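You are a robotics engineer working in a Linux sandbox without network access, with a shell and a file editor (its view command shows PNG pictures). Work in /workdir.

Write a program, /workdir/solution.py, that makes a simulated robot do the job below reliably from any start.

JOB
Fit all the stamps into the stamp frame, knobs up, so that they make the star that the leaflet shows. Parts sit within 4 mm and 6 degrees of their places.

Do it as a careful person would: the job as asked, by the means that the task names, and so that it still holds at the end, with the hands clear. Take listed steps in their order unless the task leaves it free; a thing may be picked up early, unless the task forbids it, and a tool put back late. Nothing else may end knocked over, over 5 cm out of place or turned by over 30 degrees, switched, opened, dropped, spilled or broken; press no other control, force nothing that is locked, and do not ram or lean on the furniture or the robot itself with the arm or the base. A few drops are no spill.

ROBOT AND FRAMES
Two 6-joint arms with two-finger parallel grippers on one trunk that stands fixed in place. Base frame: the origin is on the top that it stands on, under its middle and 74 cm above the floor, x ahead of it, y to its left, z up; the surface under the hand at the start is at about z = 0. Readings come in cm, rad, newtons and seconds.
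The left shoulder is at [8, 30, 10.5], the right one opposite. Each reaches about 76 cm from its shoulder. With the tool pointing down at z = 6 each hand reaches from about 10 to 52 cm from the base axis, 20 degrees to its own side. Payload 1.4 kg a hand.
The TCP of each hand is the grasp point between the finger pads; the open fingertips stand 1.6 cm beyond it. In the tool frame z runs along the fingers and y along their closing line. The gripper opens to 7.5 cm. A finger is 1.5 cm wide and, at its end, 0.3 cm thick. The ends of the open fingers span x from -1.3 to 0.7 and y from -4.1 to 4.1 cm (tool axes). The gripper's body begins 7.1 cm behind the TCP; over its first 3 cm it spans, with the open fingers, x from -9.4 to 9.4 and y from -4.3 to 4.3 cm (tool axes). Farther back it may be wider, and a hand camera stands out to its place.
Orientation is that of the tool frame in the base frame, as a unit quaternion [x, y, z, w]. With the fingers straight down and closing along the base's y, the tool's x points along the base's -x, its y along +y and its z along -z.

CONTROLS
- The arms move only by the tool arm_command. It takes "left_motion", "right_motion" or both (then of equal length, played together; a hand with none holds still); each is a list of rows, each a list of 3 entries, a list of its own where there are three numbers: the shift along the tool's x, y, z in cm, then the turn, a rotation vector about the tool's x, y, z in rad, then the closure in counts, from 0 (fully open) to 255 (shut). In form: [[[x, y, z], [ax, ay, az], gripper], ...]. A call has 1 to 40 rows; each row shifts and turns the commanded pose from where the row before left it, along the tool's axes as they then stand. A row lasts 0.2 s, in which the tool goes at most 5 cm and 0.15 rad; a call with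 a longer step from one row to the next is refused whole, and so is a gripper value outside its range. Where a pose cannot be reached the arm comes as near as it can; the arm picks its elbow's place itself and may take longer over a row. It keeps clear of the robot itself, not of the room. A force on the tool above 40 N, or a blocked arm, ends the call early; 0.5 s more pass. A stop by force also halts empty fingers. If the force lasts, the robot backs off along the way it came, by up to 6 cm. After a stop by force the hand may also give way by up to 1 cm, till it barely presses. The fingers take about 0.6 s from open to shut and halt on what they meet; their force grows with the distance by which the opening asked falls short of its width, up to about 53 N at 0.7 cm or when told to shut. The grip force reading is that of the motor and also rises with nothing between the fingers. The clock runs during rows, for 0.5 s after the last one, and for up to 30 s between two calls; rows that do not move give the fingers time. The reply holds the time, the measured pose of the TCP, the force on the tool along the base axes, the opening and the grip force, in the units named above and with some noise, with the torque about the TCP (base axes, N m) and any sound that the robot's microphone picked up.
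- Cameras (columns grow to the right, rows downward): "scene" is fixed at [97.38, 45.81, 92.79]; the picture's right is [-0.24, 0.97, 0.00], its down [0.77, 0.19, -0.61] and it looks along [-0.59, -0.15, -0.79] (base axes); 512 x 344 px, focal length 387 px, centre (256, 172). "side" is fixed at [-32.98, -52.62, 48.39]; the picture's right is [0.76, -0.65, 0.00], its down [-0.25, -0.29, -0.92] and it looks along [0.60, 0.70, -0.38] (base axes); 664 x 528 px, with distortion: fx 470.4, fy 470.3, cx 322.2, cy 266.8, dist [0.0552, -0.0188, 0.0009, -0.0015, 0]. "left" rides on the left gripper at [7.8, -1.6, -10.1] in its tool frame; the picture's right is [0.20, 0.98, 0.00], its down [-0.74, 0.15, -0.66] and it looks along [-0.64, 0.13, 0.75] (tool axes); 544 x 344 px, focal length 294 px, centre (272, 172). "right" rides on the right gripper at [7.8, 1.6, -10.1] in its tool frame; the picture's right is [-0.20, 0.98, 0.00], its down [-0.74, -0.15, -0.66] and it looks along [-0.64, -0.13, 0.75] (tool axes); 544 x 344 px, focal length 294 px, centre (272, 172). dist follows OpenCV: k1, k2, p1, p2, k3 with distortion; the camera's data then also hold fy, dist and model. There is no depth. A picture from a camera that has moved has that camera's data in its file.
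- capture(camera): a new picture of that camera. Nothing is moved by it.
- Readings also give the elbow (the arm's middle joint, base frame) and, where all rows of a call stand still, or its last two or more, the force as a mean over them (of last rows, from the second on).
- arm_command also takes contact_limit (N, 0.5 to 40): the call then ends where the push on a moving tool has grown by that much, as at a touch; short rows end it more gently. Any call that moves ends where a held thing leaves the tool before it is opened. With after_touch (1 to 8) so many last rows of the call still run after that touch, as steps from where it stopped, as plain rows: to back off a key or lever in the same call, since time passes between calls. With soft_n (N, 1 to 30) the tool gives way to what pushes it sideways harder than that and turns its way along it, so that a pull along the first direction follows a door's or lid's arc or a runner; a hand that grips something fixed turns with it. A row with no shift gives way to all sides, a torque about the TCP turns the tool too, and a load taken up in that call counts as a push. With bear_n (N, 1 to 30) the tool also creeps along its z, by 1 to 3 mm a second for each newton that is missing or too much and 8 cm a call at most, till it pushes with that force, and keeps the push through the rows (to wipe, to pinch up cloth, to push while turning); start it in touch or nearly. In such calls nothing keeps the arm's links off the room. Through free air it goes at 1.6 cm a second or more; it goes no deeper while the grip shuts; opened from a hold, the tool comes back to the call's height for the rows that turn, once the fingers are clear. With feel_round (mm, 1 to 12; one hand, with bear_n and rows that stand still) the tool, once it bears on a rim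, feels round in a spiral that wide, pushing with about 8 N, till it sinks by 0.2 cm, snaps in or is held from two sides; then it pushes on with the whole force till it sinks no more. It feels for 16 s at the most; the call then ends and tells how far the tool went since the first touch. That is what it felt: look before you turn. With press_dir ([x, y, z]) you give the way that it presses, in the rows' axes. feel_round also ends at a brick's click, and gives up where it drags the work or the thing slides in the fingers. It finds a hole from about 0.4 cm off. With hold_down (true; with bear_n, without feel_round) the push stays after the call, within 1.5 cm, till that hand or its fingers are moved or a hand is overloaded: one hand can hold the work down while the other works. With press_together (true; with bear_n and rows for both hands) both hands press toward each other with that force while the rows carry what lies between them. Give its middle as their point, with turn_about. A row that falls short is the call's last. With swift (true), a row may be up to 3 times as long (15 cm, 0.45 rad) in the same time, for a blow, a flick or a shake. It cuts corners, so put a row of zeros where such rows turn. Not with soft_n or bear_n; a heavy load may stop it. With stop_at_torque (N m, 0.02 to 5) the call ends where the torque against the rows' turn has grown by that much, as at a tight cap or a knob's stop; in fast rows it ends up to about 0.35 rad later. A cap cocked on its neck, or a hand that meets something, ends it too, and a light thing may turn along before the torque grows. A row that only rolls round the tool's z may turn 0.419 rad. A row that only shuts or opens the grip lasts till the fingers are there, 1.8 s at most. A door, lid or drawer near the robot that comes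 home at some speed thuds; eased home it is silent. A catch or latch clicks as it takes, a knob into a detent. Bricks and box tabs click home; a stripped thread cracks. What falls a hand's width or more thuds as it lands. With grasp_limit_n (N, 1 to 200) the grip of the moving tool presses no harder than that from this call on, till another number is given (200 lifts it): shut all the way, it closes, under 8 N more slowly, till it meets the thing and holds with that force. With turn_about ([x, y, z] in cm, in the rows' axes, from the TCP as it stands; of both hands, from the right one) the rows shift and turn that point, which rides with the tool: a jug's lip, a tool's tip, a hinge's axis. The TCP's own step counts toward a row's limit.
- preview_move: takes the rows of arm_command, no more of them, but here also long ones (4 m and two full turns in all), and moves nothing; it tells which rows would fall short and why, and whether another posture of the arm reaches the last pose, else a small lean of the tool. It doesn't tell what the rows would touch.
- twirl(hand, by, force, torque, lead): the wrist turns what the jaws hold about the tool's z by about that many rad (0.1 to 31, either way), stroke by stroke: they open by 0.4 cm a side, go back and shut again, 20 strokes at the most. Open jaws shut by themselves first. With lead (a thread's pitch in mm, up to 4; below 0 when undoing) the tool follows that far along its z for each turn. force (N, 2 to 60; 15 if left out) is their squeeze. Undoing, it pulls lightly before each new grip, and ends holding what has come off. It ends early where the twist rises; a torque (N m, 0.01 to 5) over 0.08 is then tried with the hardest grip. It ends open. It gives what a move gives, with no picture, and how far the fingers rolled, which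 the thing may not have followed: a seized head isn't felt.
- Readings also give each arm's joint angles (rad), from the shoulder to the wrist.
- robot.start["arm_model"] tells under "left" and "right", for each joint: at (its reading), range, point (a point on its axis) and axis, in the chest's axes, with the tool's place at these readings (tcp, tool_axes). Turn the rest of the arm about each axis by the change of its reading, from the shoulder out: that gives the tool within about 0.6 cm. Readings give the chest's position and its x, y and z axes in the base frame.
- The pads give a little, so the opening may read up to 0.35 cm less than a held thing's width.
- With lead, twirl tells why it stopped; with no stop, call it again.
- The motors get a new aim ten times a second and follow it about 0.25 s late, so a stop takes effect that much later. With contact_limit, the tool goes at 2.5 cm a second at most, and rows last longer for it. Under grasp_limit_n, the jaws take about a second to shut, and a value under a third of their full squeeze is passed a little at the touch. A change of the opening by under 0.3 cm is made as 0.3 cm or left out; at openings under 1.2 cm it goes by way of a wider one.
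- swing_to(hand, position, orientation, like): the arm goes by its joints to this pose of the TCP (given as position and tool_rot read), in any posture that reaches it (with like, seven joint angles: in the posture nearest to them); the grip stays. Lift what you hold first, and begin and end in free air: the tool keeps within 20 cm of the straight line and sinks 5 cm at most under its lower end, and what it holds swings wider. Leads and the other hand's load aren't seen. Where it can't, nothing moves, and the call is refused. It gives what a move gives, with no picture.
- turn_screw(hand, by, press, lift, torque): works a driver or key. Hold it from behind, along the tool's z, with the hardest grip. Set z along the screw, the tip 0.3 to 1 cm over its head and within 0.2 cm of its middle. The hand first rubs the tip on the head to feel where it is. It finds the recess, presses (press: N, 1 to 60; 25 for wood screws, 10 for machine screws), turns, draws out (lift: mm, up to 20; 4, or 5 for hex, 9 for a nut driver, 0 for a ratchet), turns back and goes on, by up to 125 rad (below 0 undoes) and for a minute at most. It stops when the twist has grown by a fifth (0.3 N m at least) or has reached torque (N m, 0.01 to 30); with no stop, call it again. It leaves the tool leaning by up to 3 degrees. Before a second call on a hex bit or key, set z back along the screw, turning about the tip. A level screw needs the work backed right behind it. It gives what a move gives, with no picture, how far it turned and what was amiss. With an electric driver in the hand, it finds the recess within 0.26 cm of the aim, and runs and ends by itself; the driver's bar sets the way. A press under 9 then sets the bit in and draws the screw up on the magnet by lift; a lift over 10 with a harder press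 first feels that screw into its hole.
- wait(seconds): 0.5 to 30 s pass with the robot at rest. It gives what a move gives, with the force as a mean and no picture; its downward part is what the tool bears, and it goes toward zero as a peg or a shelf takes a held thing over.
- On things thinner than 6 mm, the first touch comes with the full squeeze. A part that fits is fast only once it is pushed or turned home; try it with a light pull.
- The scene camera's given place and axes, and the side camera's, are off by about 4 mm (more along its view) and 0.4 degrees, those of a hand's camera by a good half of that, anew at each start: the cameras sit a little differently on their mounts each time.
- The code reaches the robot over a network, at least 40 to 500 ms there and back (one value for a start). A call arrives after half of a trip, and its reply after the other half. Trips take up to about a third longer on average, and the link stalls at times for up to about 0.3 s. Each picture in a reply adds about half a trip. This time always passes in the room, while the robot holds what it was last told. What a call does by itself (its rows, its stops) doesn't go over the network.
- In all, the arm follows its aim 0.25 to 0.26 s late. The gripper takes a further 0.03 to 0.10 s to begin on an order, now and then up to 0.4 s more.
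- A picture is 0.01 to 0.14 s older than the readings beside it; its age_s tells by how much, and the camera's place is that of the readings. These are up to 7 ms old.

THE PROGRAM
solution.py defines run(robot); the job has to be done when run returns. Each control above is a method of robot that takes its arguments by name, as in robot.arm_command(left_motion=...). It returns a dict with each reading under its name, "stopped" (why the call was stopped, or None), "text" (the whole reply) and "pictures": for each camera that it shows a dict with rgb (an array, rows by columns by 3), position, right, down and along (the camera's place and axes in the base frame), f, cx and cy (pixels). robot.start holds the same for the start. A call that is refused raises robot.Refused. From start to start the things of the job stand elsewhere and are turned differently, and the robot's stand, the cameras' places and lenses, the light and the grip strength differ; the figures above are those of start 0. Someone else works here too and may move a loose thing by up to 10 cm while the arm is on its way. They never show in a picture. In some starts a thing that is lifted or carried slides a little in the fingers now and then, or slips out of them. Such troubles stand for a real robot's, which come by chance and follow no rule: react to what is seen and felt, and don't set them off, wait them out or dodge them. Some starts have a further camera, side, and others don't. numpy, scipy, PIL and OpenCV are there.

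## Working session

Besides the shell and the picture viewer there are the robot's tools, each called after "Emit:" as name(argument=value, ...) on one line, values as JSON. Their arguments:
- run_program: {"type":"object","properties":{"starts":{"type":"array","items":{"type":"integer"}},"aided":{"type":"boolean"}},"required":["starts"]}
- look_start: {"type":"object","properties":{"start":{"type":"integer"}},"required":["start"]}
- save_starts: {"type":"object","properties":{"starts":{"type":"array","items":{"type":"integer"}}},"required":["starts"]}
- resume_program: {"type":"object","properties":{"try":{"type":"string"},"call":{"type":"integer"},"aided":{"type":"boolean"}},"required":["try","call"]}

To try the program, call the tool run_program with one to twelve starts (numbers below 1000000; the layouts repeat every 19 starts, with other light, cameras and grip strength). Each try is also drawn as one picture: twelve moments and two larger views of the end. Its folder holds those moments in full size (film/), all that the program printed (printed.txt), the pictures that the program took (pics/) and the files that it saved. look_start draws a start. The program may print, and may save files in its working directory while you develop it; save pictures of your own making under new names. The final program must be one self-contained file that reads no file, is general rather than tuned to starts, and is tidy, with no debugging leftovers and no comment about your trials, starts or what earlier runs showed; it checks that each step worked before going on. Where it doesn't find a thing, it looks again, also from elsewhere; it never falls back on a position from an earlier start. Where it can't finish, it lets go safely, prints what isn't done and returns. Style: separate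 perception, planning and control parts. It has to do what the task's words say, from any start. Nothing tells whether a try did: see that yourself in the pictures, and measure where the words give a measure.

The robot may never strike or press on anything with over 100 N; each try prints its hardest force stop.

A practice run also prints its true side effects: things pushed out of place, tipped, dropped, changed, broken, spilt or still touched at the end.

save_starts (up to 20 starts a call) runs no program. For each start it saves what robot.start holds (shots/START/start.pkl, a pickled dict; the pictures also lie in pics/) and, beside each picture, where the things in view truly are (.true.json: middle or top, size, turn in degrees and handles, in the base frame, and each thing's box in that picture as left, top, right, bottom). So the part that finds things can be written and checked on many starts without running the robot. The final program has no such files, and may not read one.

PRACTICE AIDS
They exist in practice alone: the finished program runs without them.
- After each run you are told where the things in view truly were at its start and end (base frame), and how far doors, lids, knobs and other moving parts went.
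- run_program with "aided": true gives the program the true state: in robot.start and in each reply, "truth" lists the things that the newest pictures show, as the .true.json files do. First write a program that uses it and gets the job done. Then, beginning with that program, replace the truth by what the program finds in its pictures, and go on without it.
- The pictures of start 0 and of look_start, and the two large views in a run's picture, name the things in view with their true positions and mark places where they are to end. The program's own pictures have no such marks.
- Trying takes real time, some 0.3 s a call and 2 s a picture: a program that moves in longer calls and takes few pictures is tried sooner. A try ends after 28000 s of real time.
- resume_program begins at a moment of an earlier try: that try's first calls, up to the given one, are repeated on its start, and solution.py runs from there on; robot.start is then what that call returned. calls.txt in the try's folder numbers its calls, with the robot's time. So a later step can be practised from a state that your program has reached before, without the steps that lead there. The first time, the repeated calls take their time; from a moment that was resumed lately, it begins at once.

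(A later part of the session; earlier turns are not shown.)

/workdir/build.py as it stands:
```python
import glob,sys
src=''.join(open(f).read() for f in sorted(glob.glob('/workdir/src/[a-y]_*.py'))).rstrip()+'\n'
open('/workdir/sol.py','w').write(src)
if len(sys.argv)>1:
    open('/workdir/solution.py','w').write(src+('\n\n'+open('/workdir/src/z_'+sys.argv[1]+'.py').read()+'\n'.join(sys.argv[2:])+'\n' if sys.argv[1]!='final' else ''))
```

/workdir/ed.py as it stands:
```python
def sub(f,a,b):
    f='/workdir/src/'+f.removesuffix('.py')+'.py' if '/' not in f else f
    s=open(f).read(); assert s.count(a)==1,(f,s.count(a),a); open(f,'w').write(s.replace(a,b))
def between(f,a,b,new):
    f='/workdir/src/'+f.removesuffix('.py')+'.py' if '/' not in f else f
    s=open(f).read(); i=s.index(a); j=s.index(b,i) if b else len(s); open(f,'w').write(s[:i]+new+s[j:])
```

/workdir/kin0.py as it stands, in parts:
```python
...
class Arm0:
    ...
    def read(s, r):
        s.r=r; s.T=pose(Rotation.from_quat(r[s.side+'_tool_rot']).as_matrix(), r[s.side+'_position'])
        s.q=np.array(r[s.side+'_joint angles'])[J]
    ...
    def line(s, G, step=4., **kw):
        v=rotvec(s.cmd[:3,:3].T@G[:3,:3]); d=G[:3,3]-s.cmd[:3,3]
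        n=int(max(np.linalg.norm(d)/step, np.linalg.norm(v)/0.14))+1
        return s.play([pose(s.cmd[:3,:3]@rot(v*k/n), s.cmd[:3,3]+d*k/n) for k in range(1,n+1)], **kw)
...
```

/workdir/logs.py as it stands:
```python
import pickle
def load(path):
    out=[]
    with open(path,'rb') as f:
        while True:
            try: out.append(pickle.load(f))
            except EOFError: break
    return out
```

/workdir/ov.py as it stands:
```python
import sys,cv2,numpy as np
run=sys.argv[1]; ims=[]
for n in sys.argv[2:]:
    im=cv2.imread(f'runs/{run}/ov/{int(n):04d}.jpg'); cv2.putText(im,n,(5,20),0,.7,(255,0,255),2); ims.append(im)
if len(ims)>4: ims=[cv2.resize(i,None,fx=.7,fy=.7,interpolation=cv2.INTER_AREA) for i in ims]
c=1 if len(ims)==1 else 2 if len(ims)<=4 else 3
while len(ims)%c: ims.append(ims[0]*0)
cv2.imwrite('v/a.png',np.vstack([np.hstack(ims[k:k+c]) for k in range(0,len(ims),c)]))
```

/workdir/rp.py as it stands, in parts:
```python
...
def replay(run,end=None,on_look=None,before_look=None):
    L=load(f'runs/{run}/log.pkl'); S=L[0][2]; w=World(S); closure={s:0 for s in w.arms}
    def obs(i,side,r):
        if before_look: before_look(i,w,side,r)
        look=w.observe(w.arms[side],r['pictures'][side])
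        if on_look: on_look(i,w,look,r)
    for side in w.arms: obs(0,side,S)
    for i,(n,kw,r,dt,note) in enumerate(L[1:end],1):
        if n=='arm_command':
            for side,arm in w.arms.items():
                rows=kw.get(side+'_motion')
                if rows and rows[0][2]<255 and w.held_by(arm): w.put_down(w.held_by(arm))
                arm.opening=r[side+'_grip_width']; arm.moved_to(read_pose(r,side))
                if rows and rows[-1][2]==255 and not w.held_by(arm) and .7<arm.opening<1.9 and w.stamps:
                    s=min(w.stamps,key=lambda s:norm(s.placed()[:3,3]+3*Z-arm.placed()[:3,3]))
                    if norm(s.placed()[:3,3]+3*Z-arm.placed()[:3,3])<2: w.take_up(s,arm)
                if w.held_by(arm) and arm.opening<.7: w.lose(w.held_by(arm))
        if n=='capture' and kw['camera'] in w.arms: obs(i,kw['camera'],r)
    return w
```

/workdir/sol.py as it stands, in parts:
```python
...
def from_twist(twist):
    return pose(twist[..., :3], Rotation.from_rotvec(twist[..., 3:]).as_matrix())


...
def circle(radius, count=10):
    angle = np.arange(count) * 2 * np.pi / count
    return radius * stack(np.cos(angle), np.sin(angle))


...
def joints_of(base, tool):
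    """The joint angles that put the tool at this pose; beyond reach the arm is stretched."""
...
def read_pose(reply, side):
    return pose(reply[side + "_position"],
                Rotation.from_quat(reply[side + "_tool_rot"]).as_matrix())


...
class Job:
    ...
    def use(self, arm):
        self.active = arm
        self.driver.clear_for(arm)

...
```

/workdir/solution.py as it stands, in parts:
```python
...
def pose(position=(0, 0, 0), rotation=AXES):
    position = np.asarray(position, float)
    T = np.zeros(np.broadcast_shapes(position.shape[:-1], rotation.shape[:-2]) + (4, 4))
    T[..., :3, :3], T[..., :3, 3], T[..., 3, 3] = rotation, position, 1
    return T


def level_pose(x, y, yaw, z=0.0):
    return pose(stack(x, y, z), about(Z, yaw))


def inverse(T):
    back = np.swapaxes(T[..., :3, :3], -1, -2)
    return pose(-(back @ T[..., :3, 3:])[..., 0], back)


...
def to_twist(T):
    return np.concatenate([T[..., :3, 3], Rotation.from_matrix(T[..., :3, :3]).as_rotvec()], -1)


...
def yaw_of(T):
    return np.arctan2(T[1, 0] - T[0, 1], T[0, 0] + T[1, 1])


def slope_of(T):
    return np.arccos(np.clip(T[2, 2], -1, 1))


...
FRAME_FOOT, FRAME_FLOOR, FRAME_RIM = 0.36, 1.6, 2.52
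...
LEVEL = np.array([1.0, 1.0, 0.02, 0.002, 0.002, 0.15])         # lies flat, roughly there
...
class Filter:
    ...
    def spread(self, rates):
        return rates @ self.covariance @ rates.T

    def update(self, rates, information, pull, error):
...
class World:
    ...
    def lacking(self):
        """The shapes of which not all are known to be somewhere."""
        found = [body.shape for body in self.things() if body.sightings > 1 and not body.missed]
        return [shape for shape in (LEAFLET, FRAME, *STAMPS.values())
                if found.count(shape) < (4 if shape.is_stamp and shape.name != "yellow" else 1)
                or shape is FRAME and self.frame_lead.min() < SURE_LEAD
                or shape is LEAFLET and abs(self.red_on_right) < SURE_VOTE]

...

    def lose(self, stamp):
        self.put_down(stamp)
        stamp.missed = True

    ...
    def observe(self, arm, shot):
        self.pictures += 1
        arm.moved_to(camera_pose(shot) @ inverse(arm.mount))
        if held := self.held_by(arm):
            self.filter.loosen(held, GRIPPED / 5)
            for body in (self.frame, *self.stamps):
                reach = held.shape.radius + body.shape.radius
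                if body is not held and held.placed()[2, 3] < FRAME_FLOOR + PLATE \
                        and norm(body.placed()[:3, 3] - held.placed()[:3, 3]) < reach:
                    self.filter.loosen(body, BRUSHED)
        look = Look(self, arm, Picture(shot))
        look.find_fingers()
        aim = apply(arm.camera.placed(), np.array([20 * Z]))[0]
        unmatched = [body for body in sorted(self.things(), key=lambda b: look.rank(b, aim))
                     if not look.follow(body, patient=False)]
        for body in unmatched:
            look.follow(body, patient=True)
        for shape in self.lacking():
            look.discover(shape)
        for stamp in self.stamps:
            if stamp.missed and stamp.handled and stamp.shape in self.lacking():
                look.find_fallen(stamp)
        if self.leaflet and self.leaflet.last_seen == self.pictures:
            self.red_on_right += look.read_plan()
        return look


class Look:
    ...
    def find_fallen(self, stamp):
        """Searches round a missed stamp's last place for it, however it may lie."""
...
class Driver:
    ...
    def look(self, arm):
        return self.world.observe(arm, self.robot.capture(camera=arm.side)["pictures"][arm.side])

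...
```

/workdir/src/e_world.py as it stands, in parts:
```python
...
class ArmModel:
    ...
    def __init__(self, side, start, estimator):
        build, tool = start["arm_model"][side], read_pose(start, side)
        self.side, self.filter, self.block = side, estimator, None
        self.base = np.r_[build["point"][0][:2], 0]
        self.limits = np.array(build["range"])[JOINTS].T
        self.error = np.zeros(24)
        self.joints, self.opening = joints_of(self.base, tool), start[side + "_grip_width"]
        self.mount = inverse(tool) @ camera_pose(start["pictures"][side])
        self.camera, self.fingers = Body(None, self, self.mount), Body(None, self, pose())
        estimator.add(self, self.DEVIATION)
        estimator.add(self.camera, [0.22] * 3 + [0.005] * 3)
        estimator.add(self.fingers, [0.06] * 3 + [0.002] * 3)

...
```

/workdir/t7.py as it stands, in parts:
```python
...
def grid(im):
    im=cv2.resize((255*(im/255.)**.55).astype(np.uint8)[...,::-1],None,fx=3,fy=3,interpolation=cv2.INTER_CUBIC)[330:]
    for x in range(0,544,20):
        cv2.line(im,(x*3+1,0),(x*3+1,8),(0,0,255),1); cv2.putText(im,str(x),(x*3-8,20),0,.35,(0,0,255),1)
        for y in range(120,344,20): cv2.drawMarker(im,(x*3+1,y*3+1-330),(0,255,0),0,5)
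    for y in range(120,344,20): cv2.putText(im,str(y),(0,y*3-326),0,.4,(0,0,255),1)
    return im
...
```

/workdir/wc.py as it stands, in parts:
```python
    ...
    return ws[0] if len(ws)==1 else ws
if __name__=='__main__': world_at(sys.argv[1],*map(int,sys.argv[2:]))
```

```bash
cd /workdir && python - <<'E'
from ed import *
sub('e_world','''    def lose(self, stamp):''','''    def level_out(self, stamp):
        """A stamp that is seen nearly flat on the table or the frame's floor lies quite flat."""
        flat = level_pose(*stamp.pose[:2, 3], yaw_of(stamp.pose), FRAME_FLOOR if stamp.parent else 0)
        twist, rates = to_twist(inverse(stamp.pose) @ flat), np.eye(len(self.filter.covariance))[stamp.block]
        if abs(twist[2]) < 0.3 and slope_of(stamp.pose) < 0.06 and self.filter.spread(rates)[2, 2] > 0.03 ** 2:
            information = np.diag([0, 0, *LEVEL[2:5] ** -2, 0])
            self.filter.update(rates, information, information @ twist, 0)

    def lose(self, stamp):''')
sub('e_world','''        for stamp in self.stamps:
            if stamp.missed and stamp.handled and stamp.shape in self.lacking():
                look.find_fallen(stamp)
''','''        for stamp in self.stamps:
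            if stamp.missed and stamp.handled and stamp.shape in self.lacking():
                look.find_fallen(stamp)
            if stamp in look.fits and stamp is not held:
                self.level_out(stamp)
''')
E
python build.py dev MOST_SETBACKS=10 && python -c "import ast;ast.parse(open('/workdir/solution.py').read())"
```

```text
(no output)
```

Emit:
run_program(starts=[2,4,0,7], aided=true)

```text
start 2: the program ran to its end; ended at 1027 s after 750 calls; force stops 0; side effects: none; picture: runs/010_start2/film.png
truly, at the start (base frame, cm): stamp frame middle [35.0, -27.4, 1.3], turned -85.0 degrees; small square stamp middle [28.0, -60.7, 2.0], turned 176.0 degrees; small square stamp middle [45.7, 23.1, 2.0], turned 115.0 degrees; small square stamp middle [16.7, -58.2, 2.0], turned -166.0 degrees; small square stamp middle [36.9, 13.9, 2.0], turned 117.0 degrees; large triangle stamp middle [17.3, -69.7, 2.0], turned -98.0 degrees; large triangle stamp middle [44.7, 2.6, 2.0], turned -41.0 degrees; large triangle stamp middle [46.9, -51.2, 2.0], turned 77.0 degrees; large triangle stamp middle [22.6, 10.6, 2.0], turned 124.0 degrees; small triangle stamp middle [43.3, -69.7, 2.0], turned 144.0 degrees; small triangle stamp middle [45.9, 14.0, 2.0], turned 124.0 degrees; small triangle stamp middle [59.0, -58.5, 2.0], turned -65.0 degrees; small triangle stamp middle [64.3, 18.2, 2.0], turned 67.0 degrees; small triangle stamp middle [14.4, -45.2, 2.0], turned 85.0 degrees; small triangle stamp middle [31.3, -51.4, 2.0], turned -118.0 degrees; small triangle stamp middle [55.2, 8.0, 2.0], turned -5.0 degrees
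truly, at the end (base frame, cm): stamp frame middle [35.0, -27.4, 1.3], turned -85.0 degrees; small square stamp middle [28.0, -35.8, 3.6], turned -175.0 degrees; small square stamp middle [41.9, -19.1, 3.6], turned 5.0 degrees; small square stamp middle [26.7, -20.5, 3.6], turned -85.0 degrees; small square stamp middle [43.3, -34.4, 3.6], turned 6.0 degrees; large triangle stamp middle [35.7, -35.1, 3.6], turned 5.0 degrees; large triangle stamp middle [27.3, -28.2, 3.6], turned -84.0 degrees; large triangle stamp middle [42.6, -26.8, 3.6], turned 95.0 degrees; large triangle stamp middle [34.3, -19.8, 3.6], turned -175.0 degrees; small triangle stamp middle [27.0, -25.5, 3.6], turned -175.0 degrees; small triangle stamp middle [42.9, -29.3, 3.6], turned 5.0 degrees; small triangle stamp middle [36.9, -19.5, 3.6], turned 95.0 degrees; small triangle stamp middle [33.1, -35.4, 3.6], turned -86.0 degrees; small triangle stamp middle [27.5, -30.8, 3.6], turned 96.0 degrees; small triangle stamp middle [42.5, -24.1, 3.6], turned -84.0 degrees; small triangle stamp middle [38.3, -34.9, 3.6], turned -174.0 degrees
All stamps sit in their places.

start 4: the program ran to its end; ended at 1023 s after 797 calls; force stops 1, the hardest at 40 N; side effects: none; picture: runs/010_start4/film.png
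truly, at the start (base frame, cm): stamp frame middle [26.9, -18.3, 1.3], turned -98.0 degrees; small square stamp middle [14.9, -39.4, 2.0], turned 5.0 degrees; small square stamp middle [29.0, 2.0, 2.0], turned 159.0 degrees; small square stamp middle [56.1, -61.9, 2.0], turned 54.0 degrees; small square stamp middle [61.6, 19.0, 2.0], turned 105.0 degrees; large triangle stamp middle [4.1, -45.3, 2.0], turned 89.0 degrees; large triangle stamp middle [42.0, 9.0, 2.0], turned -131.0 degrees; large triangle stamp middle [46.3, -27.2, 2.0], turned 70.0 degrees; large triangle stamp middle [15.4, 18.6, 2.0], turned -145.0 degrees; small triangle stamp middle [34.8, -52.6, 2.0], turned 88.0 degrees; small triangle stamp middle [28.3, 32.3, 2.0], turned 80.0 degrees; small triangle stamp middle [25.7, -46.3, 2.0], turned 177.0 degrees; small triangle stamp middle [34.6, 19.8, 2.0], turned -73.0 degrees; small triangle stamp middle [34.3, -36.9, 2.0], turned 119.0 degrees; small triangle stamp middle [44.2, -56.8, 2.0], turned -106.0 degrees; small triangle stamp middle [45.6, -4.7, 2.0], turned -23.0 degrees
truly, at the end (base frame, cm): stamp frame middle [26.9, -18.3, 1.3], turned -98.0 degrees; small square stamp middle [33.4, -27.0, 3.6], turned 82.0 degrees; small square stamp middle [20.4, -9.6, 3.6], turned 172.0 degrees; small square stamp middle [18.2, -24.8, 3.6], turned 82.0 degrees; small square stamp middle [35.6, -11.8, 3.6], turned -8.0 degrees; large triangle stamp middle [25.9, -25.9, 3.6], turned -8.0 degrees; large triangle stamp middle [28.1, -10.8, 3.6], turned 172.0 degrees; large triangle stamp middle [34.5, -19.5, 3.6], turned 82.0 degrees; large triangle stamp middle [19.3, -17.1, 3.6], turned -98.0 degrees; small triangle stamp middle [19.7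, -14.6, 3.6], turned 172.0 degrees; small triangle stamp middle [30.7, -11.1, 3.6], turned 81.0 degrees; small triangle stamp middle [23.2, -25.5, 3.6], turned -99.0 degrees; small triangle stamp middle [34.1, -22.1, 3.6], turned -9.0 degrees; small triangle stamp middle [28.4, -26.3, 3.6], turned 172.0 degrees; small triangle stamp middle [18.8, -19.7, 3.6], turned 82.0 degrees; small triangle stamp middle [25.3, -10.3, 3.6], turned -9.0 degrees
Setback: the stamp did not get to its place
Setback: the stamp did not get to its place
Setback: the stamp did not get to its place
Setback: the stamp did not get to its place
Setback: stopped in row 2 (right hand): the force on the tool passed its limit at 40 N (the readings are from after the stop); the commanded pose is now the measured one
All stamps sit in their places.

start 0: the program ran to its end; ended at 598 s after 525 calls; force stops 0; side effects: qs point b0 is still touched; picture: runs/010_start0/film.png
truly, at the start (base frame, cm): stamp frame middle [31.3, 30.4, 1.3], turned -90.0 degrees; small square stamp middle [55.2, -7.7, 2.0], turned -1.0 degrees; small square stamp middle [47.0, 76.5, 2.0], turned 173.0 degrees; small square stamp middle [31.9, -13.7, 2.0], turned 137.0 degrees; small square stamp middle [25.0, 74.7, 2.0], turned -141.0 degrees; large triangle stamp middle [29.5, 2.0, 2.0], turned -32.0 degrees; large triangle stamp middle [29.7, 57.2, 2.0], turned -109.0 degrees; large triangle stamp middle [44.4, 5.0, 2.0], turned -54.0 degrees; large triangle stamp middle [15.9, 65.4, 2.0], turned 94.0 degrees; small triangle stamp middle [15.5, 8.6, 2.0], turned 43.0 degrees; small triangle stamp middle [62.3, 56.6, 2.0], turned -162.0 degrees; small triangle stamp middle [61.9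, 2.3, 2.0], turned 69.0 degrees; small triangle stamp middle [42.1, 62.0, 2.0], turned 69.0 degrees; small triangle stamp middle [12.3, -12.0, 2.0], turned -152.0 degrees; small triangle stamp middle [32.2, 11.6, 2.0], turned -69.0 degrees; small triangle stamp middle [43.3, 52.7, 2.0], turned -25.0 degrees
truly, at the end (base frame, cm): stamp frame middle [31.3, 30.4, 1.3], turned -90.0 degrees; small square stamp middle [39.0, 22.7, 3.6], turned 90.0 degrees; small square stamp middle [23.7, 22.7, 3.6], turned 90.0 degrees; small square stamp middle [23.6, 38.1, 3.6], turned -180.0 degrees; small square stamp middle [39.0, 38.1, 3.6], turned 180.0 degrees; large triangle stamp middle [31.4, 22.8, 3.6], turned 0.0 degrees; large triangle stamp middle [31.4, 38.1, 3.6], turned 180.0 degrees; large triangle stamp middle [23.6, 30.3, 3.6], turned -90.0 degrees; large triangle stamp middle [39.0, 30.4, 3.6], turned 90.0 degrees; small triangle stamp middle [34.0, 38.1, 3.6], turned 89.0 degrees; small triangle stamp middle [28.7, 22.8, 3.6], turned -90.0 degrees; small triangle stamp middle [23.5, 33.0, 3.6], turned 179.0 degrees; small triangle stamp middle [39.0, 27.8, 3.6], turned 0.0 degrees; small triangle stamp middle [13.3, -12.2, 6.0], turned -156.0 degrees; small triangle stamp middle [28.6, 38.1, 3.6], turned 0.0 degrees; small triangle stamp middle [43.3, 52.7, 2.0], turned -25.0 degrees
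Setback: the arm fell short
Setback: the arm fell short
Setback: no way is free
Setback: no way is free
Setback: the arm fell short
Setback: the arm fell short
Setback: the stamp lies differently than planned
Setback: the arm fell short
Setback: the arm fell short
Setback: the arm fell short
Setback: the arm fell short
Setback: the arm fell short
Setback: the arm fell short
Setback: no way is free
Setback: the arm fell short
Setback: the arm fell short
Not in place: teal, teal, teal, yellow

start 7: the program ran to its end; ended at 497 s after 360 calls; force stops 0; side effects: none; picture: runs/010_start7/film.png
truly, at the start (base frame, cm): stamp frame middle [27.2, 28.3, 1.3], turned -89.0 degrees; small square stamp middle [53.7, 3.3, 2.0], turned 159.0 degrees; small square stamp middle [35.4, 64.7, 2.0], turned -54.0 degrees; small square stamp middle [35.8, 11.8, 2.0], turned 168.0 degrees; small square stamp middle [18.0, 75.7, 2.0], turned 154.0 degrees; large triangle stamp middle [26.2, 7.8, 2.0], turned -93.0 degrees; large triangle stamp middle [34.5, 53.1, 2.0], turned -71.0 degrees; large triangle stamp middle [45.3, 9.4, 2.0], turned 82.0 degrees; large triangle stamp middle [16.8, 61.2, 2.0], turned 176.0 degrees; small triangle stamp middle [16.9, 0.2, 2.0], turned 156.0 degrees; small triangle stamp middle [44.5, 65.3, 2.0], turned 146.0 degrees; small triangle stamp middle [12.3, -10.4, 2.0], turned 118.0 degrees; small triangle stamp middle [46.1, 56.4, 2.0], turned 77.0 degrees; small triangle stamp middle [24.5, -8.6, 2.0], turned -153.0 degrees; small triangle stamp middle [41.8, -17.1, 2.0], turned 158.0 degrees; small triangle stamp middle [65.4, 63.7, 2.0], turned 55.0 degrees
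truly, at the end (base frame, cm): stamp frame middle [27.2, 28.3, 1.3], turned -89.0 degrees; small square stamp middle [19.4, 35.8, 3.6], turned -179.0 degrees; small square stamp middle [34.8, 36.1, 3.6], turned -89.0 degrees; small square stamp middle [35.1, 20.8, 3.6], turned -179.0 degrees; small square stamp middle [19.8, 20.4, 3.6], turned 91.0 degrees; large triangle stamp middle [27.5, 20.7, 3.6], turned 1.0 degrees; large triangle stamp middle [19.6, 28.1, 3.6], turned -89.0 degrees; large triangle stamp middle [27.1, 36.0, 3.6], turned -179.0 degrees; large triangle stamp middle [34.9, 28.5, 3.6], turned 91.0 degrees; small triangle stamp middle [19.5, 30.7, 3.6], turned -179.0 degrees; small triangle stamp middle [44.5, 65.3, 2.0], turned 146.0 degrees; small triangle stamp middle [12.3, -10.4, 2.0], turned 118.0 degrees; small triangle stamp middle [35.0, 25.9, 3.6], turned 2.0 degrees; small triangle stamp middle [24.5, -8.6, 2.0], turned -153.0 degrees; small triangle stamp middle [41.8, -17.1, 2.0], turned 158.0 degrees; small triangle stamp middle [65.4, 63.7, 2.0], turned 55.0 degrees
Setback: no way is free
Setback: no way is free
Setback: no way is free
Setback: no way is free
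Setback: no way is free
Setback: no way is free
Setback: no way is free
Setback: no way is free
Setback: no way is free
Setback: the arm fell short
Setback: no way is free
Not in place: red, red, teal, teal, teal, teal, yellow
```

```bash
cd /workdir && cat > tr.sh <<'E'
#!/bin/bash
# brief trace: tr.sh RUN [from] [to]
awk -v a=${2:-0} -v b=${3:-99999} '{n=substr($1,2)+0} /^\[/ && n>=a && n<=b' runs/$1/trace.txt | grep -v "  look\|  steer\|  grip\|  enter\|\] [a-z]*#" | sed 's/ cost [0-9.-]*//; s/ [0-9]*\] /] /' | cut -c1-150
E
cat > tv.sh <<'E'
#!/bin/bash
awk -v a=${2:-0} -v b=${3:-99999} '{n=substr($1,2)+0} /^\[/ && n>=a && n<=b' runs/$1/trace.txt | sed 's/ [0-9]*s [0-9]*\] */] /' | cut -c1-210
E
chmod +x tr.sh tv.sh; for r in 010_start0 010_start7; do echo $r; ./tr.sh $r | grep -B1 "SETBACK" | grep -v "^--"; done; for r in 010_start2 010_start4; do echo $r; ./tr.sh $r | grep "PLACED\|SETBACK\|ENTRY\|ADJUST"; done
```

```text
010_start0
[71 98s] PICK left blue#150(31.9,-13.9,0.00,46/0.0) tilt 20 -> [ 7.62 -7.62]
[72 102s] SETBACK the arm fell short
[72 102s] PICK left blue#150(31.9,-13.9,0.00,46/0.0) tilt 20 -> [-7.62  7.62]
[75 106s] SETBACK the arm fell short
[75 106s] PICK left blue#150(31.9,-13.9,0.00,46/0.0) tilt 20 -> [-7.62 -7.62]
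[75 106s] SETBACK no way is free
[75 106s] PICK left blue#150(31.9,-13.9,0.00,46/0.0) tilt 20 -> [-7.62 -7.62]
[75 106s] SETBACK no way is free
[75 106s] PICK left blue#150(31.9,-13.9,0.00,46/0.0) tilt 20 -> [ 7.62 -7.62]
[76 107s] SETBACK the arm fell short
[87 123s] PUT left blue#150(31.9,-13.9,8.57,48/1.0) tilt 20 -> [-7.62  7.62]
[88 124s] SETBACK the arm fell short
[436 488s] PICK left red#126(62.7,57.5,-0.01,-27/0.0) tilt 52 -> [30.   54.13]
[438 491s] SETBACK the stamp lies differently than planned
[514 583s] PUT left teal#180(12.8,-10.7,7.05,-18/1.3) tilt 11 -> [6.77 3.39]
[515 584s] SETBACK the arm fell short
[516 585s] SETBACK the arm fell short
[517 586s] SETBACK the arm fell short
[518 587s] SETBACK the arm fell short
[519 588s] SETBACK the arm fell short
[519 588s] RELAY left teal#180(13.5,-10.0,7.01,-18/2.5) tilt 11 -> [16.    0.05]
[520 589s] SETBACK the arm fell short
[521 593s] SETBACK the arm fell short
[522 594s] SETBACK no way is free
[524 596s] SETBACK the arm fell short
[525 598s] SETBACK the arm fell short
010_start7
[356 483s] PICK left red#180(13.6,-10.7,0.00,-107/0.0) tilt 10 -> [-3.39 -6.77]
[356 483s] SETBACK no way is free
[356 483s] PICK left red#180(13.6,-10.7,0.00,-107/0.0) tilt 10 -> [3.39 6.77]
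[356 483s] SETBACK no way is free
[356 483s] PICK left red#180(13.6,-10.7,0.00,-107/0.0) tilt 10 -> [-3.39 -6.77]
[356 483s] SETBACK no way is free
[356 483s] PICK left red#180(13.6,-10.7,0.00,-107/0.0) tilt 0 -> [3.39 6.77]
[356 483s] SETBACK no way is free
[356 483s] PICK left red#180(13.6,-10.7,0.00,-107/0.0) tilt 10 -> [-3.39 -6.77]
[356 483s] SETBACK no way is free
[356 483s] PICK left red#180(13.6,-10.7,0.00,-107/0.0) tilt 20 -> [3.39 6.77]
[356 483s] SETBACK no way is free
[356 483s] PICK left red#180(13.6,-10.7,0.00,-107/0.0) tilt 10 -> [-3.39 -6.77]
[356 483s] SETBACK no way is free
[356 483s] PICK left red#180(13.6,-10.7,0.00,-107/0.0) tilt 0 -> [3.39 6.77]
[356 483s] SETBACK no way is free
[356 483s] PICK left red#180(13.6,-10.7,0.00,-107/0.0) tilt 20 -> [-3.39 -6.77]
[356 483s] SETBACK no way is free
[356 483s] PICK left red#180(13.6,-10.7,0.00,-107/0.0) tilt 10 -> [-3.39 -6.77]
[359 490s] SETBACK the arm fell short
[359 490s] PICK left red#180(13.6,-10.7,0.00,-107/0.0) tilt 10 -> [3.39 6.77]
[359 490s] SETBACK no way is free
010_start2
[93 175s] PLACED blue off [ 0.   -0.05] 0.3 of 1
[116 203s] PLACED blue off [0.03 0.07] 0.0 of 2
[166 271s] PLACED blue off [-0.09 -0.07] -0.0 of 3
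[220 345s] PLACED blue off [-0.1   0.05] 0.3 of 4
[259 390s] PLACED white off [-0.01  0.03] 0.1 of 5
[301 434s] PLACED white off [-0.08 -0.06] 0.2 of 6
[340 477s] PLACED white off [ 0.07 -0.04] 0.5 of 7
[374 517s] PLACED white off [ 0.03 -0.08] 0.0 of 8
[424 589s] PLACED red off [-0.08  0.04] -0.1 of 9
[464 642s] PLACED red off [-0.02 -0.03] -0.7 of 10
[506 709s] PLACED red off [0.04 0.01] -0.3 of 11
[564 783s] PLACED red off [ 0.01 -0.08] 0.0 of 12
[597 821s] PLACED teal off [-0.03 -0.05] 0.6 of 13
[619 849s] PLACED teal off [-0.03 -0.01] 0.5 of 14
[662 916s] PLACED teal off [-0.04  0.02] 0.1 of 15
[713 981s] PLACED teal off [ 0.04 -0.06] -0.6 of 16
[745 1018s] PLACED yellow off [-0.04  0.03] 0.2 of 17
010_start4
[68 127s] PLACED blue off [-0.06  0.  ] -0.2 of 1
[92 160s] PLACED blue off [0.12 0.05] -0.0 of 2
[144 232s] PLACED blue off [-0.02  0.05] 0.2 of 3
[184 286s] PLACED blue off [ 0.01 -0.03] -0.3 of 4
[226 331s] PLACED white off [-0.01  0.06] 0.0 of 5
[262 375s] SETBACK the stamp did not get to its place
[304 414s] SETBACK the stamp did not get to its place
[345 453s] SETBACK the stamp did not get to its place
[385 490s] SETBACK the stamp did not get to its place
[440 558s] PLACED white off [-0.05 -0.1 ] 0.4 of 6
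[466 588s] ENTRY FAILED 0.25
[488 610s] PLACED white off [ 0.01 -0.1 ] 0.6 of 7
[494 623s] SETBACK stopped in row 2 (right hand): the force on the tool passed its limit at 40 N (the readings are from after the stop); the commanded
[531 668s] PLACED white off [ 0.1  -0.14] 0.3 of 8
[559 703s] PLACED red off [ 0.03 -0.05] 0.1 of 9
[581 732s] PLACED red off [ 0.05 -0.02] -0.9 of 10
[608 771s] PLACED red off [ 0.01 -0.01] -0.0 of 11
[649 830s] PLACED red off [0.04 0.01] -0.1 of 12
[671 859s] PLACED teal off [ 0.05 -0.01] 0.4 of 13
[696 889s] PLACED teal off [-0.06  0.05] 0.0 of 14
[730 929s] PLACED teal off [0.   0.01] 1.1 of 15
[760 968s] PLACED teal off [ 0.09 -0.03] 0.6 of 16
[788 1002s] PLACED yellow off [-0.02  0.03] 0.0 of 17
```

```bash
cd /workdir && cat > txt.py <<'E'
import sys; from logs import load; import numpy as np
np.set_printoptions(precision=2,suppress=True,linewidth=200)
L=load(f'runs/{sys.argv[1]}/log.pkl')
for i in map(int,sys.argv[2:]):
    n,kw,r,dt,_=L[i]; k=[k for k in kw if 'motion' in k]; s=k[0].split('_')[0] if k else kw.get('camera')
    print(i,n,s,len(kw[k[0]]) if k else '',r['text'].split('\n')[0][:420]); print('    ',r[s+'_position'],np.array(r[s+'_joint angles'])[[0,1,3,4,5,6]],'elbow',r[s+'_elbow'],'F',r[s+'_wrist_force'],'other',r[{'left':'right','right':'left'}[s]+'_position'])
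E
python txt.py 010_start0 72 75 76 88 512 515 516 520 521 525; python txt.py 010_start7 359; python txt.py 010_start4 492 494; ./tv.sh 010_start4 226 265;  ./tv.sh 010_start4 486 500
```

```text
72 arm_command left 14 t: 102.3
     [28.56, -6.15, 11.46] [1.02 0.53 1.19 1.15 1.61 0.08] elbow [13.89, 17.0, 33.3] F [-0.2, 0.1, -0.7] other [18.86, -21.74, 12.31]
75 arm_command left 4 t: 105.6
     [31.31, -9.9, 11.87] [ 1.02  0.81  0.69  1.4   1.5  -0.48] elbow [16.99, 11.9, 28.6] F [-3.9, 6.7, -3.0] other [18.86, -21.73, 12.31]
76 arm_command left 2 t: 106.7
     [31.31, -9.91, 11.88] [ 1.02  0.81  0.69  1.4   1.5  -0.48] elbow [16.99, 11.9, 28.6] F [-3.2, 5.8, -3.8] other [18.86, -21.73, 12.31]
88 arm_command left 17 t: 123.9
     [32.44, -13.45, 11.27] [0.84 0.81 0.84 1.36 1.25 1.84] elbow [20.11, 14.3, 28.69] F [4.4, -4.1, 0.6] other [18.85, -21.73, 12.31]
512 arm_command left 2 t: 581.4
     [11.55, -12.73, 4.45] [ 1.45  0.57  1.4   0.92  1.59 -0.01] elbow [7.99, 13.8, 32.71] F [0.6, -1.9, 2.6] other [19.03, -21.99, 12.27]
515 arm_command left 19 t: 584.4
     [12.45, -11.72, 11.41] [ 1.42  0.58  1.11  1.24  1.58 -0.03] elbow [8.41, 13.8, 32.61] F [-0.3, -7.5, 2.2] other [19.11, -21.97, 12.27]
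516 arm_command left 1 t: 585.3
     [12.46, -11.71, 11.38] [ 1.42  0.58  1.11  1.24  1.58 -0.03] elbow [8.41, 13.8, 32.61] F [0.1, -7.1, 1.6] other [19.11, -21.97, 12.27]
520 arm_command left 6 t: 588.6
     [12.47, -11.7, 11.38] [ 1.42  0.58  1.11  1.24  1.58 -0.03] elbow [8.41, 13.8, 32.61] F [-0.7, -6.5, 2.0] other [19.11, -21.96, 12.27]
521 arm_command left 17 t: 592.7
     [12.97, -12.81, 5.41] [ 1.42  0.57  1.36  0.95  1.58 -0.03] elbow [8.49, 13.9, 32.69] F [-1.0, -0.7, 3.0] other [19.21, -22.23, 12.25]
525 arm_command left 31 t: 597.5
     [12.8, -11.54, 10.07] [ 1.42  0.57  1.16  1.2   1.58 -0.04] elbow [8.5, 13.8, 32.69] F [-3.3, 6.5, -4.4] other [19.38, -21.84, 12.27]
359 arm_command left 8 t: 490.5
     [13.19, -6.22, 11.25] [1.37 0.43 1.34 1.24 1.57 0.03] elbow [8.61, 17.28, 34.52] F [-0.6, 4.4, -2.3] other [18.47, -21.02, 12.39]
492 arm_command right 5 t: 621.3
     [16.34, -56.33, 6.68] [-1.32  0.08  1.97  0.99  1.57  0.88] elbow [7.01, -33.89, 36.77] F [0.0, -1.6, 0.3] other [9.93, 45.7, 12.94]
494 arm_command right 2 t: 623.3
     [16.29, -56.43, 3.96] [-1.32  0.11  2.05  0.88  1.57  0.88] elbow [7.21, -34.7, 36.71] F [0.0, 0.6, 0.3] other [9.95, 45.7, 12.94]
[226] look r [ 33.9  -21.41  11.47] fr99 wh99 bl91 bl83 te94 te99 te84 le95 |   
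[226] PLACED white off [-0.01  0.06] 0.0 of 5
[226] PICK right white#102(5.1,-46.0,0.00,88/0.0) tilt 10 cost 0.34 -> [ 8.47 -0.  ]
[228] look r [  4.07 -43.39  10.8 ] wh97 re92 re89 te80 |   
[230] look r [  5.12 -45.41   6.56] wh95 re91 re80 |   
[235] grip 0 1.26
[237] look r [  4.95 -45.68  10.85] re89 re88 te79 whH90 |  white#102(5.8,-47.4,7.77,98/29.6) [-0.32 -0.06  0.49]
[237] PUT right white#102(5.8,-47.4,7.77,98/29.6) tilt 20 cost 0.4 -> [0.   8.47]
[239] look r [ 19.22 -18.09  10.72] fr88 whH88 bl94 bl95 wh99 te96 wh92 |  white#102(19.3,-17.9,7.11,-100/0.4) [-0.31 -0.05  0.48]
[242] look r [ 19.33 -18.12   6.97] fr86 whH88 bl87 bl94 wh95 |  white#102(19.4,-18.0,3.39,-99/0.3) [-0.29 -0.05  0.47]
[242] steer 0.099 tol 0.109
[247] look r [ 19.34 -18.22   5.63] fr83 whH89 bl82 bl92 |  white#102(19.4,-18.1,2.06,-99/0.3) [-0.27 -0.06  0.45]
[247] enter 0.22
[252] look r [ 19.15 -18.17   5.58] fr85 whH89 bl83 bl92 |  white#102(19.2,-18.1,2.03,-99/0.5) [-0.26 -0.06  0.44]
[257] look r [ 19.12 -18.18   5.56] fr87 whH89 bl81 bl95 |  white#102(19.2,-18.1,2.02,-99/0.3) [-0.25 -0.07  0.43]
[262] look r [ 19.12 -18.19   5.57] fr86 whH89 bl93 bl79 |  white#102(19.2,-18.1,2.03,-100/0.4) [-0.24 -0.07  0.43]
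[262] steer 0.306 tol 0.07
[262] SETBACK the stamp did not get to its place
[264] look r [ 19.13 -17.96  10.28] fr89 whH88 bl90 bl96 wh98 te93 wh96 |  white#102(19.2,-17.8,6.76,-100/0.5) [-0.24 -0.07  0.42]
[264] PUT right white#102(19.2,-17.8,6.76,-100/0.5) tilt 21 cost 1.13 -> [0.   8.47]
[486] grip 2.6 2.55
[488] look l [ 16.45 -13.46  11.28] fr96 wh98 bl92 bl83 wh90 wh92 bl96 te95 te88 wh89 te82 le83 |   
[488] PLACED white off [ 0.01 -0.1 ] 0.6 of 7
[488] PICK right white#102(17.2,-55.0,0.01,160/0.0) tilt 0 cost 0.57 -> [-8.47  0.  ]
[491] look r [ 17.15 -54.76  10.19] wh98 |   
[493] look r [ 17.3  -54.98   6.  ] wh92 |   
[494] SETBACK stopped in row 2 (right hand): the force on the tool passed its limit at 40 N (the readings are from after the stop); the commanded pose is now the measured one
[495] grip 3.5 3.5
[497] look r [ 17.25 -54.99  10.71] wh98 |   
[497] PICK right white#102(17.2,-55.0,0.01,160/0.0) tilt 0 cost 1.59 -> [-8.47  0.  ]
[499] look r [ 17.35 -54.77  11.28] wh98 |   
```

```bash
cd /workdir && export OMP_NUM_THREADS=1 && python - <<'E'
from logs import load
L=load('runs/010_start0/log.pkl')
for i in (72,88,515,521): print(i,[l for l in L[i][2]['text'].split('\n') if 'meet' in l or 'reach' in l])
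L=load('runs/010_start7/log.pkl')
for i in (359,): print(i,[l for l in L[i][2]['text'].split('\n') if 'meet' in l or 'reach' in l])
L=load('runs/010_start4/log.pkl')
for i in (235,237,239,242,247,262,493,497):
    print(i,L[i][2]['right_position'],[(t['centre'],t['yaw'],t['tilt']) for t in L[i][2].get('truth',[]) if 'large tri' in t['name']])
E
python ov.py 010_start4 230 237 247 262 491 493; ./tv.sh 010_start4 385 415
```

```text
72 ['left hand out of reach, approached as far as the arm can: row 13 (row 13: the arm would meet the other arm; short by 2.3 cm and 0.052 rad)']
88 ['left hand out of reach, approached as far as the arm can: row 1 (row 1: the arm would meet the other arm; short by 1.8 cm and 0.017 rad)']
515 ['left hand out of reach, approached as far as the arm can: row 2 (row 2: the arm would meet the other arm; short by 2.2 cm and 0.017 rad)']
521 ['left hand out of reach, approached as far as the arm can: row 17 (row 17: the arm would meet the other arm; short by 0.5 cm and 0.0 rad)']
359 ['left hand out of reach, approached as far as the arm can: row 2 (row 2: the arm would meet the other arm; short by 1.0 cm and 0.0 rad)']
235 [3.31, -47.22, 4.25] [([4.3, -45.2, 2.0], 88.0, 0), ([42.0, 9.0, 2.0], -131.0, 0), ([34.5, -19.5, 3.6], 82.0, 0), ([15.4, 18.6, 2.0], -145.0, 0)]
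[385] look r [ 19.04 -18.22   5.49] whH88 bl93 wh97 fr80 bl73 |  white#102(19.2,-18.2,2.06,-99/0.9) [-0.16 -0.14  0.35]
[385] steer 0.413 tol 0.07
[385] SETBACK the stamp did not get to its place
[387] look r [ 18.98 -18.25  10.3 ] fr92 whH85 bl90 bl94 wh96 bl90 te96 |  white#102(19.1,-18.2,6.88,-100/0.3) [-0.16 -0.14  0.36]
[387] RELAY right white#102(19.1,-18.2,6.88,-100/0.3) tilt 22 cost 1.46 -> [ 18.   -55.39]
[389] look r [ 17.43 -54.88  10.3 ] whH89 re95 te98 |  white#102(17.4,-55.0,6.87,159/0.4) [-0.16 -0.14  0.35]
[395] look r [ 17.25 -54.79   3.67] whH86 re98 |  white#102(17.2,-54.9,0.24,160/1.9) [-0.16 -0.14  0.36]
[400] look r [ 17.31 -54.76   3.62] whH87 re98 |  white#102(17.2,-54.9,0.19,160/2.0) [-0.16 -0.14  0.36]
[400] steer 0.947 tol 0.15
[401] grip 2.6 2.55
[403] look r [ 17.59 -54.98   9.74] wh100 re98 te98 |   
[403] PICK left white#156(42.5,8.2,0.00,-132/0.0) tilt 10 cost 0.56 -> [ 8.47 -0.  ]
[406] look l [39.86  8.7  11.18] fi95 wh95 te97 le88 |   
[408] look l [42.14  7.96  6.86] fi94 wh97 te96 le85 |   
[411] grip 0 1.26
[413] look l [42.36  8.41 10.75] whH97 te97 le82 |  white#156(42.4,8.4,7.25,-132/0.5) [-0.05 -0.04  0.46]
[413] PUT left white#156(42.4,8.4,7.25,-132/0.5) tilt 10 cost 0.44 -> [ 8.47 -0.  ]
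[415] look l [28.38 -8.59 11.26] fr92 whH92 bl98 te91 bl85 re85 wh84 le79 |  white#156(28.3,-8.5,7.77,172/3.6) [-0.04 -0.03  0.45]Traceback (most recent call last):
  File "<stdin>", line 8, in <module>
KeyError: 'right_position'
```

View /workdir/v/a.png

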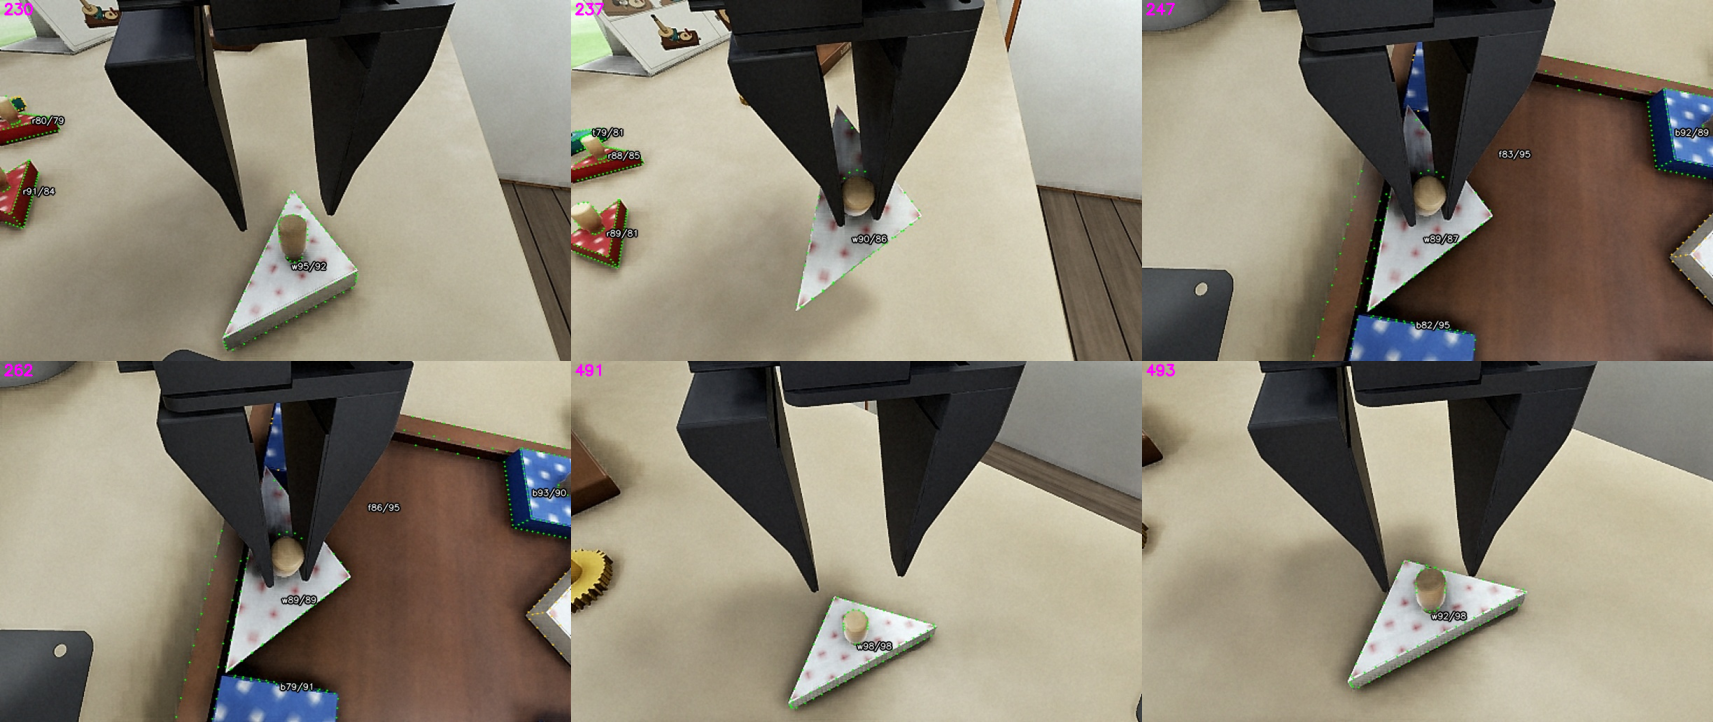

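```bash
cd /workdir && export OMP_NUM_THREADS=1 && cat > fr3.py <<'E'
from viz import *; from logs import load
import matplotlib; matplotlib.use('Agg'); import matplotlib.pyplot as plt
np.set_printoptions(precision=1,suppress=True,linewidth=200)
def series(run,side):
    L=load(f'runs/{run}/log.pkl'); S=L[0][2]; base=np.r_[S['arm_model'][side]['point'][0][:2],0]; cmd=read_pose(S,side); q0=joints_of(base,cmd); out=[]; c0=q0
    for i,(n,kw,r,dt,_) in enumerate(L[1:],1):
        if n!='arm_command' or side+'_motion' not in kw: continue
        cs=[c0]
        for p,rv,g in kw[side+'_motion']: cmd=cmd@from_twist(np.r_[p,rv]); cs.append(joints_of(base,cmd))
        T=read_pose(r,side); q=joints_of(base,T)
        if r['stopped'] or 'out of reach' in r['text']: cmd=T; c0=q0=q; out.append(None); break
        out.append((i,cs[-1],q,q-q0,cs[-1]-cs[0],len(cs)-1,cs[-1]-cs[-2])); q0=q; c0=cs[-1]
    return [o for o in out if o]
if __name__=='__main__':
    runs=[a.split(':') for a in sys.argv[1:]] if (sys:=__import__('sys')) else 0
    fig,ax=plt.subplots(len(runs),6,figsize=(20,3*len(runs)))
    for a,(run,side) in zip(ax,runs):
        s=series(run,side); i=np.array([o[0] for o in s]); lag=np.array([o[1]-o[2] for o in s])*1000; dq=np.array([o[3] for o in s])*1000; n=np.array([o[5] for o in s])
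        for j in range(6):
            ok=n<=3; a[j].scatter(i[ok],lag[ok,j],c=np.clip(dq[ok,j],-4,4),cmap='coolwarm',s=9); a[j].set_ylim(-40,40); a[j].grid(); a[j].set_title(f'{run} {side} j{j}',fontsize=8)
    plt.tight_layout(); plt.savefig('v/a.png',dpi=85)
E
python fr3.py 010_start4:right 010_start2:right 009_start3:left 010_start7:left
```

```text
Traceback (most recent call last):
  File "/workdir/fr3.py", line 2, in <module>
    import matplotlib; matplotlib.use('Agg'); import matplotlib.pyplot as plt
    ^^^^^^^^^^^^^^^^^
ModuleNotFoundError: No module named 'matplotlib'
```

View /workdir/v/a.png

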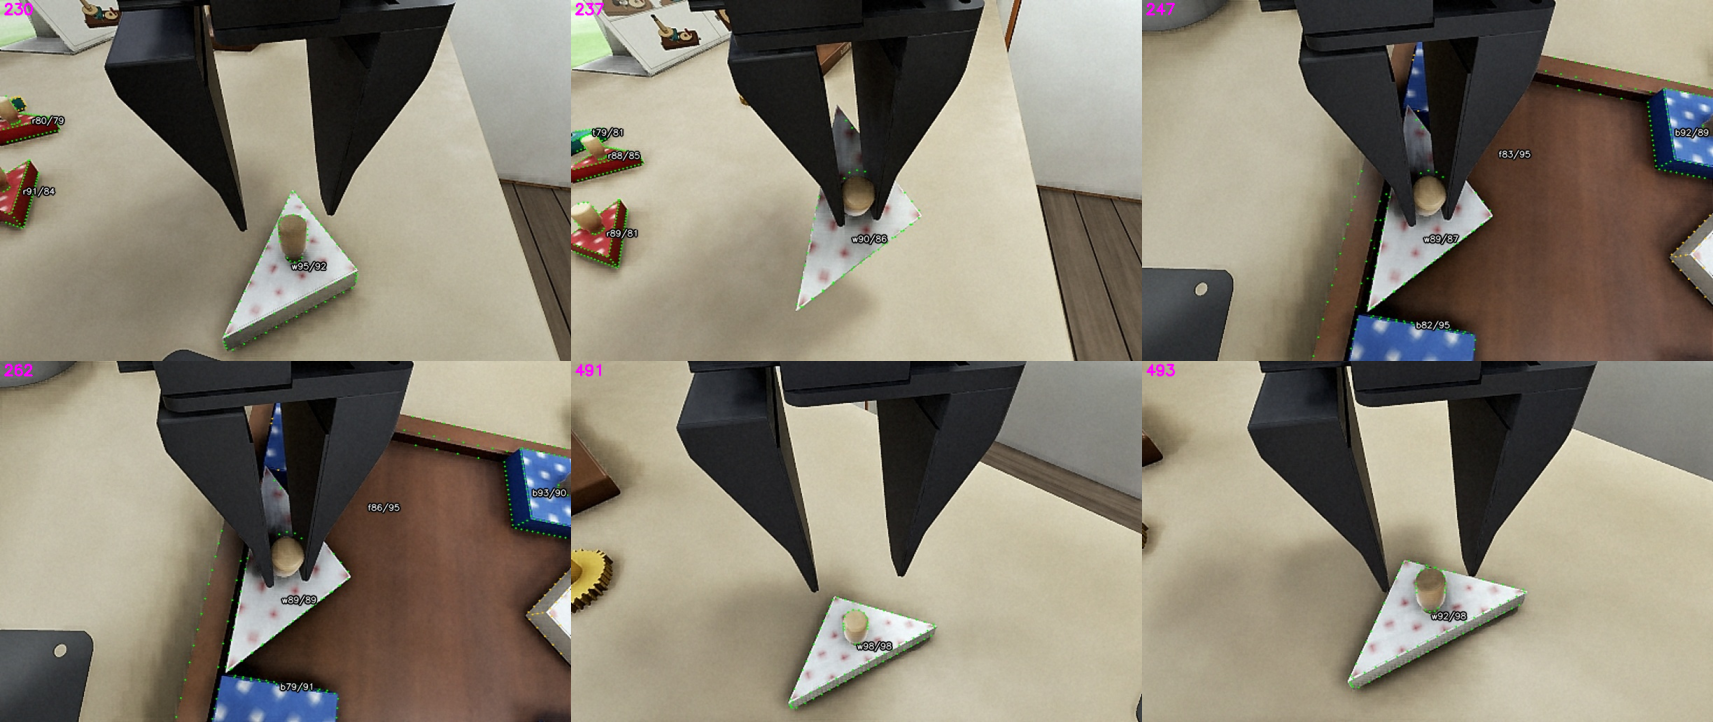

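```bash
cd /workdir && export OMP_NUM_THREADS=1 && python - <<'E'
s=open('fr3.py').read()
s=s.replace("import matplotlib; matplotlib.use('Agg'); import matplotlib.pyplot as plt\n","import sys\n")
s=s[:s.index("if __name__")]+'''if __name__=='__main__':
    rows=[]
    for a in sys.argv[1:]:
        run,side=a.split(':'); s=series(run,side); i=np.array([o[0] for o in s]); lag=np.array([o[1]-o[2] for o in s])*1000; dq=np.array([o[3] for o in s])*1000; n=np.array([o[5] for o in s]); row=[]
        for j in range(6):
            im=np.full((240,270,3),255,np.uint8)
            for v in range(-30,31,10): cv2.line(im,(0,120-3*v),(265,120-3*v),(120,120,120) if v==0 else (220,220,220))
            for k in range(len(i)):
                c=(0,0,230) if dq[k,j]>1.5 else (230,0,0) if dq[k,j]<-1.5 else (0,170,0)
                cv2.circle(im,(int(i[k]/i.max()*260),int(120-3*lag[k,j])),2,c,-1 if n[k]<=3 else 1)
            cv2.putText(im,f'{run[4:]} {side[0]} j{j}',(3,12),0,.4,(0,0,0)); row.append(im)
        rows.append(np.hstack(row))
    cv2.imwrite('v/a.png',np.vstack(rows))
'''
open('fr3.py','w').write(s)
E
python fr3.py 010_start4:right 010_start2:right 009_start3:left 010_start7:left
```

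```text
(no output)
```

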